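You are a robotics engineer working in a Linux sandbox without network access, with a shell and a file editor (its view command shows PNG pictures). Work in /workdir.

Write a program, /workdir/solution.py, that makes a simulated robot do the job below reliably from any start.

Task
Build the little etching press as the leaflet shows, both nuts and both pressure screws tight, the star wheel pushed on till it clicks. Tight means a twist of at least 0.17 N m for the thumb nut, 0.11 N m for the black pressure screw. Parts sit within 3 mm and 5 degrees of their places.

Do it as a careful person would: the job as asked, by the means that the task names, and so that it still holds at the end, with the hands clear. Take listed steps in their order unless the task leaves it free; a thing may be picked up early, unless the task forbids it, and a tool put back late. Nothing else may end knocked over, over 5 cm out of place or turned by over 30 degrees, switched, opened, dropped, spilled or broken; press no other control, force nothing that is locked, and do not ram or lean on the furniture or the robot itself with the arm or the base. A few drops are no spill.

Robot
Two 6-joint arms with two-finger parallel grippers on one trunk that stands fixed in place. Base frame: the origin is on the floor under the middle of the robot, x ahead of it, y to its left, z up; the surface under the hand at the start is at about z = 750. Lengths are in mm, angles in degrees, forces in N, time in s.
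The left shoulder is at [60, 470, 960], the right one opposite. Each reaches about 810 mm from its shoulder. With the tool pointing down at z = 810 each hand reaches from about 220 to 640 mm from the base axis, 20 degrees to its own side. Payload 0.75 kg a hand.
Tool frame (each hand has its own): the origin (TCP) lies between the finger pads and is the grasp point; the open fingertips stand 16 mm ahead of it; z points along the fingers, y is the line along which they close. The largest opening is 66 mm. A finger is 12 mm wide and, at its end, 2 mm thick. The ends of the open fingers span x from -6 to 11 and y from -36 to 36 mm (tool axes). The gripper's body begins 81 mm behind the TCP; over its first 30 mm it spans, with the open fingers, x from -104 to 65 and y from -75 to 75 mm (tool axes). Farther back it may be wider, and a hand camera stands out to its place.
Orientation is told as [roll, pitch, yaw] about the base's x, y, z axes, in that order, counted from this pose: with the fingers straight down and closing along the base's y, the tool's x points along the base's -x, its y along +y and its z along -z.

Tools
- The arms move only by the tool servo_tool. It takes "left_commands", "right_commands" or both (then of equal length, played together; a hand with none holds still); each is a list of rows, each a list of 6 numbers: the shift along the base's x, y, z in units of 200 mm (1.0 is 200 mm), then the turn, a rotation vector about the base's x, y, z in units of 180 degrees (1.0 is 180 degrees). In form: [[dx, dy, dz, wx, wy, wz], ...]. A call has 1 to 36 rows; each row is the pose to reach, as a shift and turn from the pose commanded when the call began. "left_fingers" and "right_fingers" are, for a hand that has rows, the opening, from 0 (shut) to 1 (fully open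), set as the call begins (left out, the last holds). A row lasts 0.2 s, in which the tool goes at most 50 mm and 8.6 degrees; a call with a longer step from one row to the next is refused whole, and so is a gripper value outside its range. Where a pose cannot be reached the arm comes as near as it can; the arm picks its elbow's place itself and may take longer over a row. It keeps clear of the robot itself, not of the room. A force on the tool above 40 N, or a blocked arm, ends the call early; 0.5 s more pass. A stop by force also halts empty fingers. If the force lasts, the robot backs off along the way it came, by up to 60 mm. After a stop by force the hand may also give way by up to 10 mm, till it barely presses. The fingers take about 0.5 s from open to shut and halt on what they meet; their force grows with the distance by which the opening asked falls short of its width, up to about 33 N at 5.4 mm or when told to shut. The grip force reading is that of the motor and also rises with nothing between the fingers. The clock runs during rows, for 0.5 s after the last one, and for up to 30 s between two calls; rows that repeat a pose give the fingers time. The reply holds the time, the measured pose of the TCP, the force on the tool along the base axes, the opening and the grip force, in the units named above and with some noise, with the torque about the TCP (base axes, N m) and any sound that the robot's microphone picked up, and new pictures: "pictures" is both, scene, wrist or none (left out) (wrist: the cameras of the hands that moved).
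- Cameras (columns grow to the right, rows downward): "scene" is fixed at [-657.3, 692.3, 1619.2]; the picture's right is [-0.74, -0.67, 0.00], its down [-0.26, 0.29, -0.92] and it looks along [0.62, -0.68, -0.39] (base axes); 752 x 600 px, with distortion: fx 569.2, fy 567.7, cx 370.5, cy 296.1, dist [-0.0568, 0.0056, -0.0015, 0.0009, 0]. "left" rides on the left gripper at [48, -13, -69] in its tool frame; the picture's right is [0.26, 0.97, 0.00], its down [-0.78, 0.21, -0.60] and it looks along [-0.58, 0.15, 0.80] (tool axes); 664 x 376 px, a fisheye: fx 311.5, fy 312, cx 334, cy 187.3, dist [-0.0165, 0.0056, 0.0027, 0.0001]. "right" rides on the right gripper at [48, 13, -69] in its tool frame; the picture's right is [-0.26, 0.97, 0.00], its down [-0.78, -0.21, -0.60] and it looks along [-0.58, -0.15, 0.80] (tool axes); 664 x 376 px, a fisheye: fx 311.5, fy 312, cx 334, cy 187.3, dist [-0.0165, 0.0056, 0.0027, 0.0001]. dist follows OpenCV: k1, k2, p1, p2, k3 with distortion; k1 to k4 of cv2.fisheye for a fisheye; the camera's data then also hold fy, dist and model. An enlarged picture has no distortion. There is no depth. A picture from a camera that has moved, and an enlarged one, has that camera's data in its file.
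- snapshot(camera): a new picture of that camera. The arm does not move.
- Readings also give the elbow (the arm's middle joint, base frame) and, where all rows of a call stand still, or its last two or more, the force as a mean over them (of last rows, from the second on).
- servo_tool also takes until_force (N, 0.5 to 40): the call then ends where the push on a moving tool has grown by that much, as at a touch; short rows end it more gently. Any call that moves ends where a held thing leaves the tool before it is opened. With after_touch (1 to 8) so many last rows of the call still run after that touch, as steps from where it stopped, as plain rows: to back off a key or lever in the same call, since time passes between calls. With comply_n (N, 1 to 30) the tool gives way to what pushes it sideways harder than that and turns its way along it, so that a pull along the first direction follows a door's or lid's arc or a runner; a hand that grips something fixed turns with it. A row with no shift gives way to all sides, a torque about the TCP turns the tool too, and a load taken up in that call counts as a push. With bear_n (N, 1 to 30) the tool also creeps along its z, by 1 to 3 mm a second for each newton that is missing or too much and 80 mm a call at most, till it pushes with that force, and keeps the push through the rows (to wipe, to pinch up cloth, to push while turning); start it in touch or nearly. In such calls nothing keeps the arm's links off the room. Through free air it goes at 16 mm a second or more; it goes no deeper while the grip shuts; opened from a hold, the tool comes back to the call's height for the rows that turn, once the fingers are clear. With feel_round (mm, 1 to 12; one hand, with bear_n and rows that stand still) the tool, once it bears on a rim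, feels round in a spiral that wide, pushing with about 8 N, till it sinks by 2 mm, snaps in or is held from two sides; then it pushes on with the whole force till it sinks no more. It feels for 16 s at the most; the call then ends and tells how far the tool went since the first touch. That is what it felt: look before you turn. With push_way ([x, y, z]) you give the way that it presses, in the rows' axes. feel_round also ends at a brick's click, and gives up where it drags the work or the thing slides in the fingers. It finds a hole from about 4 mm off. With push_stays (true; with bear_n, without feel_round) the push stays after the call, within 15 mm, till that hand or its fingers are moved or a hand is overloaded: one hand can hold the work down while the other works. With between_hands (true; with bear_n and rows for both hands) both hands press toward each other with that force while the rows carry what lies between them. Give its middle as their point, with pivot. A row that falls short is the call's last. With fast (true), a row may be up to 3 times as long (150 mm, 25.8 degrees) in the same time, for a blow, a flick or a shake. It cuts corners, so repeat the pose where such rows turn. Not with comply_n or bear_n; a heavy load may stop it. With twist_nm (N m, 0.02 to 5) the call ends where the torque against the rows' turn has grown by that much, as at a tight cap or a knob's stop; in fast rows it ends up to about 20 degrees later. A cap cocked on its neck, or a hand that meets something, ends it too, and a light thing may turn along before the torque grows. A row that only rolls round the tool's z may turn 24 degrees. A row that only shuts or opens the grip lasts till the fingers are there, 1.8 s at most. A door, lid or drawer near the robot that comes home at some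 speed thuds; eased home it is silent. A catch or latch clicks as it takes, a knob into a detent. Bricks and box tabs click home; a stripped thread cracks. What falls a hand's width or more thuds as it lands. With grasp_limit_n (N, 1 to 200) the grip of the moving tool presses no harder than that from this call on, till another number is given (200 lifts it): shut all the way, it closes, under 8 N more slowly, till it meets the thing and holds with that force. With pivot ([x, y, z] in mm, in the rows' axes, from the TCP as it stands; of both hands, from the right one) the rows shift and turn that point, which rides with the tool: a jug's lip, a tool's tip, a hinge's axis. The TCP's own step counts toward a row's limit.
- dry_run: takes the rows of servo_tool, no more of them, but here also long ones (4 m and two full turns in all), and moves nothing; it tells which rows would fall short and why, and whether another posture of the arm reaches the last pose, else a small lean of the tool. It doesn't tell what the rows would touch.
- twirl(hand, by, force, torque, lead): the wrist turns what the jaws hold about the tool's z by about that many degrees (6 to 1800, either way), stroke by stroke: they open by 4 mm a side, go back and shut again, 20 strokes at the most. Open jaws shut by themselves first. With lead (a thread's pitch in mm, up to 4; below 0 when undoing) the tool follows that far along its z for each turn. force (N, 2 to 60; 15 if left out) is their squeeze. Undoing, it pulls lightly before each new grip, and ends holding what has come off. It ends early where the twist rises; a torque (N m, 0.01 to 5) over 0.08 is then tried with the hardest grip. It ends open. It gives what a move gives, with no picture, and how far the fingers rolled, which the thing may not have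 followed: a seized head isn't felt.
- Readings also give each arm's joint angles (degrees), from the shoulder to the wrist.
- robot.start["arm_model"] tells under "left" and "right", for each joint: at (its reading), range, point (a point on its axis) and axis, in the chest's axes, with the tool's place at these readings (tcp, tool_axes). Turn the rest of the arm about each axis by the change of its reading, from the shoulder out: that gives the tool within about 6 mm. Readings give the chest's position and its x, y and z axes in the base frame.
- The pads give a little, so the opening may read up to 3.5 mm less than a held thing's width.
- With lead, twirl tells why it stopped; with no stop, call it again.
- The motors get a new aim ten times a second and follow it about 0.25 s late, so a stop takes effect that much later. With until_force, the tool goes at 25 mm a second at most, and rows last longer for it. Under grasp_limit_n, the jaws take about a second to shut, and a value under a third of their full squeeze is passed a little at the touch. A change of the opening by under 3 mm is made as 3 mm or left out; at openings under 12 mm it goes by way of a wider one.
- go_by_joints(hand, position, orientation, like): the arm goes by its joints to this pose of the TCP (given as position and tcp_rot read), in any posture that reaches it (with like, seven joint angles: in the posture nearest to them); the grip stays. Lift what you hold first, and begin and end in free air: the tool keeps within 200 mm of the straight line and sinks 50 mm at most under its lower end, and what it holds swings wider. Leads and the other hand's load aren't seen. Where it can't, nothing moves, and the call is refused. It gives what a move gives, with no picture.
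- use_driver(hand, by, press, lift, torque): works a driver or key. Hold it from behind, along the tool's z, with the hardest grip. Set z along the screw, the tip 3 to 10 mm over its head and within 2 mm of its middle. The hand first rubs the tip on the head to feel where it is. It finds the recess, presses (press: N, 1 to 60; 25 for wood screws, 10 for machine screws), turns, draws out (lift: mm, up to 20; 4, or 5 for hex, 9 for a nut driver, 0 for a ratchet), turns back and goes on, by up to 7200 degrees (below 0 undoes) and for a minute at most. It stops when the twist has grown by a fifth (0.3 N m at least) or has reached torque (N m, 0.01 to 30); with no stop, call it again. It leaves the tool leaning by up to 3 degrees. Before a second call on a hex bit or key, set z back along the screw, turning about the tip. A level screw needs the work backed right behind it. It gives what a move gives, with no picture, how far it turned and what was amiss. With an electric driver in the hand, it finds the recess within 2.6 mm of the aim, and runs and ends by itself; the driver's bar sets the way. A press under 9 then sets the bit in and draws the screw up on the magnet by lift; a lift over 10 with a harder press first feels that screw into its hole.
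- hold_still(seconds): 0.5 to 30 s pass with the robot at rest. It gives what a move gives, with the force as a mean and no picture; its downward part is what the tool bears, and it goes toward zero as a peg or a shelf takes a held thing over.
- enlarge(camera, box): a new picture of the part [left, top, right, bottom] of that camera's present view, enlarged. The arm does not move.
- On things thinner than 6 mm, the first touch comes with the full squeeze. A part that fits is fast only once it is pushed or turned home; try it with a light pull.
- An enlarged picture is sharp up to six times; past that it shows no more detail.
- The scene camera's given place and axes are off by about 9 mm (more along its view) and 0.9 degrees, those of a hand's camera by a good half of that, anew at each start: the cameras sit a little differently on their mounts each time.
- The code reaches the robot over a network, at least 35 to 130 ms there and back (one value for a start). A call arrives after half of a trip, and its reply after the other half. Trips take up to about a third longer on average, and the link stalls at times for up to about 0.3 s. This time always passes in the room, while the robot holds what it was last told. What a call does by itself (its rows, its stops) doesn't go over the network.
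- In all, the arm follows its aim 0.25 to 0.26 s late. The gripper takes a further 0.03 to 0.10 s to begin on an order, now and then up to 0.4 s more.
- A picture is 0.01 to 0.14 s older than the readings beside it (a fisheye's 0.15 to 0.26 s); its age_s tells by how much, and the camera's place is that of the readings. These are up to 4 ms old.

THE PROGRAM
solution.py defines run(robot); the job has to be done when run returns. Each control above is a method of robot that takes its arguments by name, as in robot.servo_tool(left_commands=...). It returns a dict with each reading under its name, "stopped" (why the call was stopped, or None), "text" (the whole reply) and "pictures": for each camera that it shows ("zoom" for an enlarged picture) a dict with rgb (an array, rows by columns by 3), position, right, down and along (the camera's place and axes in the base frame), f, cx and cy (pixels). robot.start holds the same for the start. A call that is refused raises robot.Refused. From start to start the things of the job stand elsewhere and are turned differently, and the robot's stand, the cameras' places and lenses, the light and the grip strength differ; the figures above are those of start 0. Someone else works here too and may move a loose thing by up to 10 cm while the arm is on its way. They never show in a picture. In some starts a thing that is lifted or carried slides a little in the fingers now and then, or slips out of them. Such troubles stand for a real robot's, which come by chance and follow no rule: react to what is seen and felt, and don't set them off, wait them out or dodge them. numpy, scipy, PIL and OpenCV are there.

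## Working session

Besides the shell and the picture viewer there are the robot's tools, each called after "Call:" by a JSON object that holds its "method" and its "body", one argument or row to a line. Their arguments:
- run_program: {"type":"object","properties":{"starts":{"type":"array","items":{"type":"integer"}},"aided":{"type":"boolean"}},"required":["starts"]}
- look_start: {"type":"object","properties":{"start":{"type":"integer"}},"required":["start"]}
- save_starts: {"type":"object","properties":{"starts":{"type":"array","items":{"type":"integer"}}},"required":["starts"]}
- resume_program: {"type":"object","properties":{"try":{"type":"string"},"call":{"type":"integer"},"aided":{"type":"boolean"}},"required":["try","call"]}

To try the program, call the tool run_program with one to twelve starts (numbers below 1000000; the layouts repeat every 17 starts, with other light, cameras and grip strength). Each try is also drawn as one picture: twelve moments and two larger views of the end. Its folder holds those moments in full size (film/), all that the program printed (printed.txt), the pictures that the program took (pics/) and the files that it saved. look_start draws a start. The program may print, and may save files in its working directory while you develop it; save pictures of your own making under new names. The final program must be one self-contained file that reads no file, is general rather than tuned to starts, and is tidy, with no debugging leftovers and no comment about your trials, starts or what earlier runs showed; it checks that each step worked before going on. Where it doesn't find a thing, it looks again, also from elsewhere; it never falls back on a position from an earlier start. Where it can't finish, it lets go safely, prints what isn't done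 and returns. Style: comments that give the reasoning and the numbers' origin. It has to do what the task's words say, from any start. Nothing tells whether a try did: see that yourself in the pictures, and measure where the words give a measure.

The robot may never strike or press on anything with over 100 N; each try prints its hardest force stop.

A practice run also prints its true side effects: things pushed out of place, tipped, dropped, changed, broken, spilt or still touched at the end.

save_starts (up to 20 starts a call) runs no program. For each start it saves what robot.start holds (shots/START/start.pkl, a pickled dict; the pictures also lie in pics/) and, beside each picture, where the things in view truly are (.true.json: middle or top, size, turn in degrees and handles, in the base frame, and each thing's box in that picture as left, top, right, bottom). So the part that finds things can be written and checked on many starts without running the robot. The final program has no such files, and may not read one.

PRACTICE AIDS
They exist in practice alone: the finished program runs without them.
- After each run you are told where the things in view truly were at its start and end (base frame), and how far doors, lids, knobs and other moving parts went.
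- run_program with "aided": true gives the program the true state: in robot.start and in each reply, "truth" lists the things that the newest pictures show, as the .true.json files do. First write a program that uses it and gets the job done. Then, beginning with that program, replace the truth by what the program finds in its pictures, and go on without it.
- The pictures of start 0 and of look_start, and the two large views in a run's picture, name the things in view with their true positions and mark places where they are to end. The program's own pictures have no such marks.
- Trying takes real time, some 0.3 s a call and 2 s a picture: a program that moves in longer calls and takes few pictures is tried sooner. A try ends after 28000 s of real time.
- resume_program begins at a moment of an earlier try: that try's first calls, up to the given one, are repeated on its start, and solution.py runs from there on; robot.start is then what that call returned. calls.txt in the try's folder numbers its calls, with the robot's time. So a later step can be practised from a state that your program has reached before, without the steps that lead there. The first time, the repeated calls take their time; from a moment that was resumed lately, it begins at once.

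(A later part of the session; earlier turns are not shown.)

Call:
{"method": "run_program", "body": {
  "starts": [13,0],
  "aided": true
}}

```text
start 13: the program ran to its end; ended at 178 s after 471 calls; force stops 0; side effects: none; picture: runs/043_start13/film.png
truly, at the start (base frame, mm): short bearing block middle [356.0, 99.0, 766.0], turned -47.0 degrees; tall bearing block middle [355.0, -355.0, 759.0], turned -164.0 degrees; guide roller middle [380.0, 390.0, 775.0], turned -90.0 degrees; short bearing block middle [249.0, 331.0, 766.0], turned 11.0 degrees; tall bearing block middle [325.0, -216.0, 773.0], turned -71.0 degrees; guide roller middle [380.0, 455.0, 775.0], turned -90.0 degrees; lower roller middle [385.0, 300.0, 782.0], turned -90.0 degrees; long-shafted roller middle [385.0, -100.0, 782.0], turned -90.0 degrees; little press bed middle [510.0, 380.0, 773.0], turned -90.0 degrees; felt pad middle [285.0, 100.0, 772.0], turned -90.0 degrees; crosshead middle [400.0, -195.0, 773.0], turned -90.0 degrees; thumb nut middle [270.0, -239.0, 767.0], turned 82.0 degrees; thumb nut middle [276.0, -330.0, 759.0], turned 136.0 degrees; black pressure screw middle [301.0, -143.0, 774.0], turned -69.0 degrees; black pressure screw middle [506.0, -243.0, 774.0], turned 0.0 degrees; little star wheel middle [512.0, -145.0, 778.0], turned -90.0 degrees
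truly, at the end (base frame, mm): short bearing block middle [356.0, 99.0, 766.0], turned -47.0 degrees; tall bearing block middle [355.0, -355.0, 759.0], turned -164.0 degrees; guide roller middle [380.0, 390.0, 775.0], turned -90.0 degrees; short bearing block middle [249.0, 331.0, 766.0], turned 11.0 degrees; tall bearing block middle [325.0, -216.0, 773.0], turned -71.0 degrees; guide roller middle [380.0, 455.0, 775.0], turned -90.0 degrees; lower roller middle [385.0, 300.0, 782.0], turned -90.0 degrees; long-shafted roller middle [385.0, -100.0, 782.0], turned -90.0 degrees; little press bed middle [510.0, 380.0, 773.0], turned -90.0 degrees; felt pad middle [285.0, 100.0, 772.0], turned -90.0 degrees; crosshead middle [400.0, -195.0, 773.0], turned -90.0 degrees; thumb nut middle [270.0, -239.0, 767.0], turned 82.0 degrees; thumb nut middle [276.0, -330.0, 759.0], turned 136.0 degrees; black pressure screw middle [301.0, -143.0, 774.0], turned -69.0 degrees; black pressure screw middle [506.0, -243.0, 774.0], turned 0.0 degrees; little star wheel middle [512.0, -145.0, 778.0], turned -90.0 degrees

start 0: the program ran to its end; ended at 157 s after 466 calls; force stops 0; side effects: none; picture: runs/043_start0/film.png
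truly, at the start (base frame, mm): short bearing block middle [449.0, 49.0, 766.0], turned -59.0 degrees; tall bearing block middle [352.0, 3.0, 773.0], turned 55.0 degrees; guide roller middle [480.0, 190.0, 775.0], turned -90.0 degrees; short bearing block middle [378.0, 246.0, 766.0], turned 168.0 degrees; tall bearing block middle [437.0, -532.0, 763.0], turned 170.0 degrees; guide roller middle [480.0, 255.0, 775.0], turned -90.0 degrees; lower roller middle [485.0, 100.0, 782.0], turned -90.0 degrees; long-shafted roller middle [484.0, -300.0, 782.0], turned -90.0 degrees; little press bed middle [610.0, 180.0, 773.0], turned -90.0 degrees; felt pad middle [385.0, -100.0, 772.0], turned -90.0 degrees; crosshead middle [500.0, -395.0, 773.0], turned -90.0 degrees; thumb nut middle [363.0, -420.0, 767.0], turned 47.0 degrees; thumb nut middle [365.0, -319.0, 767.0], turned 104.0 degrees; black pressure screw middle [417.0, -415.0, 774.0], turned 58.0 degrees; black pressure screw middle [594.0, -508.0, 774.0], turned 44.0 degrees; little star wheel middle [612.0, -345.0, 778.0], turned -90.0 degrees
truly, at the end (base frame, mm): short bearing block middle [449.0, 49.0, 766.0], turned -59.0 degrees; tall bearing block middle [352.0, 3.0, 773.0], turned 55.0 degrees; guide roller middle [480.0, 190.0, 775.0], turned -90.0 degrees; short bearing block middle [378.0, 246.0, 766.0], turned 168.0 degrees; tall bearing block middle [437.0, -532.0, 763.0], turned 170.0 degrees; guide roller middle [480.0, 255.0, 775.0], turned -90.0 degrees; lower roller middle [485.0, 100.0, 782.0], turned -90.0 degrees; long-shafted roller middle [484.0, -300.0, 782.0], turned -90.0 degrees; little press bed middle [610.0, 180.0, 773.0], turned -90.0 degrees; felt pad middle [385.0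, -100.0, 772.0], turned -90.0 degrees; crosshead middle [500.0, -395.0, 773.0], turned -90.0 degrees; thumb nut middle [363.0, -420.0, 767.0], turned 47.0 degrees; thumb nut middle [365.0, -319.0, 767.0], turned 104.0 degrees; black pressure screw middle [417.0, -415.0, 774.0], turned 58.0 degrees; black pressure screw middle [594.0, -508.0, 774.0], turned 44.0 degrees; little star wheel middle [612.0, -345.0, 778.0], turned -90.0 degrees
```

```bash
cd /workdir/runs; grep -h -E 'ROW|errors' 043_start13/notes.txt 043_start0/notes.txt | cut -c1-230; grep -h DRY 043_start13/notes.txt | cut -c1-190 | head -32
```

```text
4| errors [  9.09 -18.29  -5.26  -0.26  -0.22   0.14   0.     0.17   0.14  -0.48   2.26  -0.3    3.84  -1.31   9.05   0.63   0.33   0.18]
4| ROW 30 [-44.96  56.14  29.51   1.31 105.91  15.29] [ 45.   45.    0.   40.6  -1.3 106.  -15.3] 585.96 [ 0.4   0.22 -0.2   0.05 -0.08 -0.01] [ 239.9  290.2 1130.1]
5| ROW 22 [-45.    59.44  21.92   1.28 110.01  15.34] [ 45.   48.2   0.   33.1  -1.3 110.1 -15.4] 594.88 [ 0.5   0.03 -0.3   0.   -0.08  0.01] [ 245.9  284.3 1114.9]
5| ROW 17 [-44.97  61.54  17.72   1.38 111.99  15.45] [ 45.   50.4   0.   28.7  -1.4 112.2 -15.5] 598.71 [ 0.83 -0.32 -0.12 -0.05 -0.07  0.01] [ 249.9  280.1 1105.1]
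5| ROW 14 [-44.99  62.53  15.61   1.37 113.1   15.36] [ 45.   51.5   0.   26.4  -1.4 113.4 -15.5] 600.32 [ 0.86 -0.52 -0.07 -0.04 -0.08  0.01] [ 251.9  278.  1100. ]
5| ROW 11 [-44.96  63.99  12.99   1.39 114.27  15.41] [ 44.9  53.    0.   23.8  -1.4 114.5 -15.4] 602.05 [ 1.38 -0.8   0.31 -0.02 -0.08  0.03] [ 255.   275.1 1093.1]
5| ROW 8 [-44.92  65.04  11.14   1.04 115.37  15.32] [ 44.9  54.1   0.   21.7  -1.1 115.7 -15.4] 603.08 [ 1.81 -1.31  0.37 -0.06 -0.08  0.03] [ 256.9  273.8 1087. ]
6| ROW 5 [-44.95  69.74   2.59   1.64 119.89  15.14] [ 45.   58.6   0.   13.7  -1.7 120.  -15.2] 605.78 [ 4.18 -3.84  1.28  0.   -0.04  0.03] [ 262.9  267.  1065.8]
6| ROW 11 [-45.01  65.12  11.6    1.22 114.99  15.49] [ 45.   54.3   0.   22.1  -1.2 115.4 -15.5] 602.84 [ 1.55 -1.38  0.45 -0.04 -0.08  0.03] [ 257.   273.  1086.9]
6| ROW 17 [-44.97  63.3   15.25   1.33 113.33  15.33] [ 45.   52.2   0.   26.3  -1.3 113.5 -15.4] 600.58 [ 1.   -0.55  0.19 -0.   -0.08  0.  ] [ 254.3  277.1 1097.1]
6| ROW 30 [ -38.02   53.37   29.62   -8.64   85.69 -158.26] [ 38.   42.3   0.   40.6   8.6  85.8 158.2] 585.81 [ 0.    0.22 -0.14  0.01  0.09 -0.02] [ 254.   319.2 1142. ]
6| ROW 22 [ -38.07   57.11   21.39   -8.9    90.3  -158.01] [ 38.1  45.8   0.   32.7   8.9  90.2 158. ] 595.42 [ 0.19 -0.19 -0.1  -0.02  0.08 -0.01] [ 261.9  312.  1125.9]
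7| ROW 17 [ -38.16   58.82   18.05   -8.51   91.66 -158.04] [ 38.2  47.5   0.   29.4   8.6  91.5 158. ] 598.44 [ 0.42 -0.32  0.05 -0.04  0.09  0.03] [ 266.1  309.  1118.7]
7| ROW 14 [ -38.05   62.08   11.88   -8.94   94.95 -158.02] [ 38.1  50.8   0.   23.1   8.9  94.9 158. ] 602.69 [ 1.32 -1.31  0.9  -0.07  0.09  0.02] [ 273.1  303.1 1103. ]
7| ROW 11 [ -38.04   62.81   10.71   -8.96   94.96 -158.25] [ 38.1  51.5   0.   22.1   8.9  94.8 158.2] 603.3 [ 1.83 -1.87  0.91 -0.07  0.1   0.02] [ 274.1  301.9 1100.1]
7| ROW 8 [ -38.16   63.64   10.71   -8.59   95.07 -158.08] [ 38.2  52.4   0.   22.    8.6  95.  158. ] 603.29 [ 1.84 -1.85  1.25 -0.08  0.07  0.04] [ 274.9  301.  1096. ]
8| ROW 5 [ -38.21   65.69    4.31   -8.8    98.93 -158.1 ] [ 38.2  54.4   0.   15.6   8.9  98.8 158. ] 605.51 [ 3.86 -3.86  2.29 -0.07  0.16  0.04] [ 279.1  298.  1085.9]
8| ROW 11 [ -38.15   62.1    12.51   -8.63   94.18 -157.99] [ 38.1  50.8   0.   23.9   8.6  94.  157.9] 602.33 [ 1.21 -1.32  0.62 -0.06  0.08  0.04] [ 271.8  302.9 1103. ]
8| ROW 17 [ -38.14   60.     16.6    -8.72   92.32 -158.38] [ 38.1  48.7   0.   27.9   8.8  92.3 158.3] 599.59 [ 0.75 -0.6   0.58 -0.03  0.07  0.02] [ 267.8  306.8 1113. ]
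4| errors [ 5.28 -3.02 -5.18 -0.13 -0.34  0.    0.    0.35  0.04 -0.03 -0.35  1.1   5.45 -2.46 -6.9  -0.23  0.23  0.11]
4| ROW 30 [-45.1   64.65  30.13  -2.13  48.97 134.87] [  45.1   53.5    0.    41.1    2.    49.1 -134.8] 585.12 [-0.32 -0.34 -0.07 -0.01  0.04 -0.01] [ 255.1  274.  1090. ]
4| ROW 22 [-45.04  67.95  21.65  -2.3   53.61 135.1 ] [  45.    56.8    0.    32.7    2.3   53.7 -135.1] 595.16 [-0.25  0.23 -0.28  0.1   0.01  0.01] [ 259.9  269.1 1074. ]
5| ROW 17 [-44.93  70.4   17.09  -1.92  55.69 135.26] [  44.9   59.2    0.    28.2    1.9   55.7 -135.3] 599.21 [-0.17  0.05 -0.13  0.09 -0.01  0.01] [ 264.   266.1 1062. ]
5| ROW 14 [-44.92  71.92  14.41  -2.14  56.89 135.05] [  44.9   60.7    0.    25.6    2.1   56.8 -135.1] 601.15 [-0.32  0.06 -0.06  0.11 -0.    0.03] [ 266.   265.  1054.9]
5| ROW 11 [-44.96  75.06   8.26  -2.3   60.22 135.09] [  45.    63.6    0.    20.     2.2   59.9 -135.1] 604.36 [-0.13  0.17 -0.42  0.11 -0.01  0.02] [ 269.  261. 1040.]
5| ROW 8 [-44.98  75.16   7.53  -2.24  59.72 135.19] [  45.    64.2    0.    18.2    2.1   60.  -135.1] 604.63 [-0.31 -0.02 -0.26  0.08 -0.02  0.02] [ 268.8  261.  1037.1]
5| ROW 5 [-45.11  77.16   3.82  -1.95  62.24 134.92] [  45.1   65.8    0.    15.4    1.9   62.  -134.9] 605.6 [-0.36  0.14 -0.18  0.08 -0.    0.02] [ 270.   259.  1029.1]
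6| ROW 11 [-44.95  74.07  11.43  -2.18  58.28 135.19] [  44.9   62.6    0.    23.1    2.2   58.  -135.3] 602.93 [-0.03  0.07 -0.11  0.09 -0.01  0.02] [ 268.4  262.1 1045.1]
6| ROW 17 [-44.84  71.06  16.94  -2.59  55.74 135.21] [  44.9   59.8    0.    28.1    2.6   55.8 -135.3] 599.33 [-0.46 -0.   -0.2   0.13  0.01  0.  ] [ 264.8  266.  1058.9]
6| ROW 30 [ -49.39   64.66   30.78   -1.87   40.35 -139.04] [ 49.4  53.4   0.   42.    2.   40.4 138.8] 584.22 [-0.16  0.04 -0.19  0.03 -0.01  0.01] [ 240.1  259.9 1091.1]
6| ROW 22 [ -49.26   69.15   22.2    -2.35   44.57 -138.87] [ 49.3  57.9   0.   33.4   2.4  44.6 138.8] 594.6 [-0.31  0.05  0.04  0.02 -0.02  0.02] [ 247.   253.  1069.1]
7| ROW 17 [ -49.36   71.86   16.82   -1.95   47.5  -138.82] [ 49.4  60.6   0.   28.    1.9  47.6 138.8] 599.42 [-0.15  0.16  0.    0.01 -0.03  0.02] [ 249.1  249.  1055. ]
7| ROW 14 [ -49.5    72.55   15.51   -2.36   47.74 -138.9 ] [ 49.5  61.3   0.   26.8   2.4  47.7 138.7] 600.4 [-0.2   0.11  0.08  0.01  0.01  0.02] [ 249.9  247.9 1051.9]
7| ROW 11 [ -49.25   74.27   12.18   -2.14   49.62 -138.58] [ 49.2  63.    0.   23.5   2.2  49.5 138.4] 602.52 [-0.31  0.15 -0.04  0.01 -0.03  0.03] [ 251.9  246.9 1043.1]
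7| ROW 8 [ -49.25   76.33    8.26   -2.03   51.72 -139.07] [ 49.2  65.    0.   19.6   2.2  51.6 138.9] 604.37 [-0.3   0.3   0.01 -0.01 -0.02  0.01] [ 254.1  245.  1032.9]
7| ROW 5 [ -49.42   77.23    6.5    -2.19   52.53 -138.95] [ 49.4  66.3   0.   17.2   2.2  52.8 138.9] 604.97 [-0.2   0.08  0.1  -0.04 -0.02  0.02] [ 254.   242.9 1026.2]
8| ROW 11 [ -49.28   75.58   10.92   -2.45   50.53 -138.57] [ 49.3  64.3   0.   22.2   2.4  50.5 138.6] 603.19 [-0.36  0.39  0.05  0.01 -0.02  0.05] [ 253.1  245.2 1035.9]
8| ROW 17 [ -49.31   73.34   14.78   -2.15   48.59 -138.98] [ 49.3  62.1   0.   26.1   2.2  48.6 138.9] 600.91 [-0.03  0.04  0.01 -0.01 -0.01  0.04] [ 251.  248. 1048.]
8| DRY 0 100 down 854.69 lowest with x< [(150, 838), (165, 838), (180, 838), (200, 838)] : the arm would meet the robot's body; short by 4.0 mm and 1.0 degrees
8| DRY 0 100 back 852.34 lowest with x< [(150, 836), (165, 836), (180, 836), (200, 836)] : the arm would meet the robot's body; short by 3.0 mm and 1.0 degrees
8| DRY 0 100 fwd 850.0 lowest with x< [(150, 821), (165, 821), (180, 821), (200, 821)] : the arm would meet the robot's body; short by 5.0 mm and 1.0 degrees
8| DRY 0 100 fwd2 875.78 lowest with x< [(150, 826), (165, 826), (180, 826), (200, 826)] : the arm would meet the robot's body; short by 6.0 mm and 3.0 degrees
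8| DRY 0 150 down 854.69 lowest with x< [(150, 838), (165, 838), (180, 838), (200, 838)] : the arm would meet the robot's body; short by 5.0 mm and 1.0 degrees
8| DRY 0 150 back 852.34 lowest with x< [(150, 836), (165, 836), (180, 836), (200, 836)] : the arm would meet the robot's body; short by 4.0 mm and 2.0 degrees
8| DRY 0 150 fwd 850.0 lowest with x< [(150, 889), (165, 840), (180, 834), (200, 821)] : the arm would meet the robot's body; short by 5.0 mm and 1.0 degrees
8| DRY 0 150 fwd2 875.78 lowest with x< [(150, 826), (165, 826), (180, 826), (200, 826)] : the arm would meet the robot's body; short by 6.0 mm and 3.0 degrees
8| DRY 0 180 down 854.69 lowest with x< [(150, 906), (165, 882), (180, 838), (200, 838)] : the arm would meet the robot's body; short by 4.0 mm and 1.0 degrees
8| DRY 0 180 back 850.0 lowest with x< [(150, 931), (165, 870), (180, 834), (200, 834)] : the arm would meet the robot's body; short by 5.0 mm and 2.0 degrees
8| DRY 0 180 fwd 800.78 lowest with x< [(150, 851), (165, 840), (180, 840), (200, 791)] : the arm would meet the robot's body; short by 4.0 mm and 1.0 degrees
8| DRY 0 180 fwd2 875.78 lowest with x< [(150, 844), (165, 838), (180, 826), (200, 826)] : the arm would meet the robot's body; short by 6.0 mm and 3.0 degrees
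8| DRY 0 200 down 793.75 lowest with x< [(150, 845), (165, 845), (180, 828), (200, 777)] : the arm would meet the robot's body; short by 4.0 mm and 1.0 degrees
8| DRY 0 200 back 796.09 lowest with x< [(150, 877), (165, 877), (180, 830), (200, 780)] : the arm would meet the robot's body; short by 10.0 mm and 4.0 degree
8| DRY 0 200 fwd 798.44 lowest with x< [(150, 860), (165, 849), (180, 849), (200, 838)] : the arm would meet the robot's body; short by 6.0 mm and 1.0 degrees
8| DRY 0 200 fwd2 875.78 lowest with x< [(150, 937), (165, 850), (180, 838), (200, 826)] : the arm would meet the robot's body; short by 5.0 mm and 2.0 degrees
8| DRY 0 220 down 765.62 lowest with x< [(150, 9999), (165, 817), (180, 817), (200, 800)] : the arm would meet the robot's body; short by 6.0 mm and 1.0 degrees
8| DRY 0 220 back 739.84 lowest with x< [(150, 820), (165, 820), (180, 820), (200, 774)] : the arm would meet the robot's body; short by 5.0 mm and 2.0 degrees
8| DRY 0 220 fwd 786.72 lowest with x< [(150, 860), (165, 848), (180, 848), (200, 837)] : the arm would meet the robot's body; short by 3.0 mm and 1.0 degrees
8| DRY 0 220 fwd2 866.41 lowest with x< [(150, 939), (165, 928), (180, 841), (200, 829)] : the arm would meet the robot's body; short by 13.0 mm and 7.0 degree
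8| DRY 0 240 down 753.91 lowest with x< [(150, 9999), (165, 9999), (180, 805), (200, 805)] : the arm would meet the robot's body; short by 5.0 mm and 1.0 degrees
8| DRY 0 240 back 739.84 lowest with x< [(150, 820), (165, 820), (180, 820), (200, 820)] : the arm would meet the robot's body; short by 5.0 mm and 2.0 degrees
8| DRY 0 240 fwd 767.97 lowest with x< [(150, 852), (165, 841), (180, 841), (200, 830)] : the arm would meet the robot's body; short by 3.0 mm and 1.0 degrees
8| DRY 0 240 fwd2 765.62 lowest with x< [(150, 850), (165, 839), (180, 839), (200, 740)] : the arm would meet the robot's body; short by 3.0 mm and 1.0 degrees
8| DRY 0 260 down 702.34 lowest with x< [(150, 9999), (165, 9999), (180, 9999), (200, 753)] : the arm would meet the robot's body; short by 3.0 mm and 1.0 degrees
8| DRY 0 260 back 739.84 lowest with x< [(150, 9999), (165, 820), (180, 820), (200, 820)] : the arm would meet the robot's body; short by 4.0 mm and 2.0 degrees
8| DRY 0 260 fwd 732.81 lowest with x< [(150, 9999), (165, 817), (180, 817), (200, 806)] : the arm would meet the robot's body; short by 4.0 mm and 1.0 degrees
8| DRY 0 260 fwd2 730.47 lowest with x< [(150, 9999), (165, 815), (180, 815), (200, 803)] : the arm would meet the robot's body; short by 5.0 mm and 2.0 degrees
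8| DRY 200 100 down 852.34 lowest with x< [(150, 836), (165, 836), (180, 836), (200, 836)] : the arm would meet the robot's body; short by 7.0 mm and 1.0 degrees
8| DRY 200 100 back 852.34 lowest with x< [(150, 836), (165, 836), (180, 836), (200, 836)] : the arm would meet the robot's body; short by 3.0 mm and 2.0 degrees
8| DRY 200 100 fwd 850.0 lowest with x< [(150, 821), (165, 821), (180, 821), (200, 821)] : the arm would meet the robot's body; short by 3.0 mm and 1.0 degrees
8| DRY 200 100 fwd2 875.78 lowest with x< [(150, 826), (165, 826), (180, 826), (200, 826)] : the arm would meet the robot's body; short by 3.0 mm and 3.0 degrees
```

```bash
cd /workdir; ls; wc -l src/*; ls dev; ls runs | tail -20; nproc; free -m
```

```text
dev
pics
runs
shots
solution.py
src
start0
    11 src/05_dev.py
   183 src/10_geometry.py
   196 src/20_pictures.py
   211 src/30_models.py
   263 src/40_arm.py
   235 src/50_site.py
   241 src/60_search.py
   132 src/70_plan.py
   293 src/80_handling.py
   120 src/85_threads.py
    99 src/87_star.py
   168 src/90_job.py
  2152 total
__pycache__
build.py
c1.py
c2.py
core.py
devaid.py
dl.py
dv.py
ed.py
err7left.pkl
err7right.pkl
ex.py
f1.py
f2.py
g1.py
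g2.py
g3.py
k1.pkl
k1.py
k2.pkl
k2.py
k3.py
kin.py
kin0.py
km.py
lib.py
lint.py
mos.py
n1.py
n2.py
p1.py
p2.py
p3.py
p4.py
pl.pkl
pl1.py
pl2.py
pl3.py
pl4.py
pl5.py
pl6.py
pl7.py
plot.py
q1.py
s1.py
s2.py
s2b.py
s3.py
s4.py
t1.py
t2.py
truth.py
v1.py
x_cal.py
x_fine.py
x_job.py
x_noise.py
x_nut.py
x_play.py
x_reach.py
x_star.py
x_stiff.py
x_survey.py
030_start5
031_start5
032_start5
033_start5
034_start5
035_start5
036_start5
037_start5
038_start5
039_start5
040_start5
041_start5
042_start0
042_start1
042_start13
042_start3
042_start7
042_start9
043_start0
043_start13
2
               total        used        free      shared  buff/cache   available
Mem:            3984         286        3765          13         113        3698
Swap:              0           0           0
```

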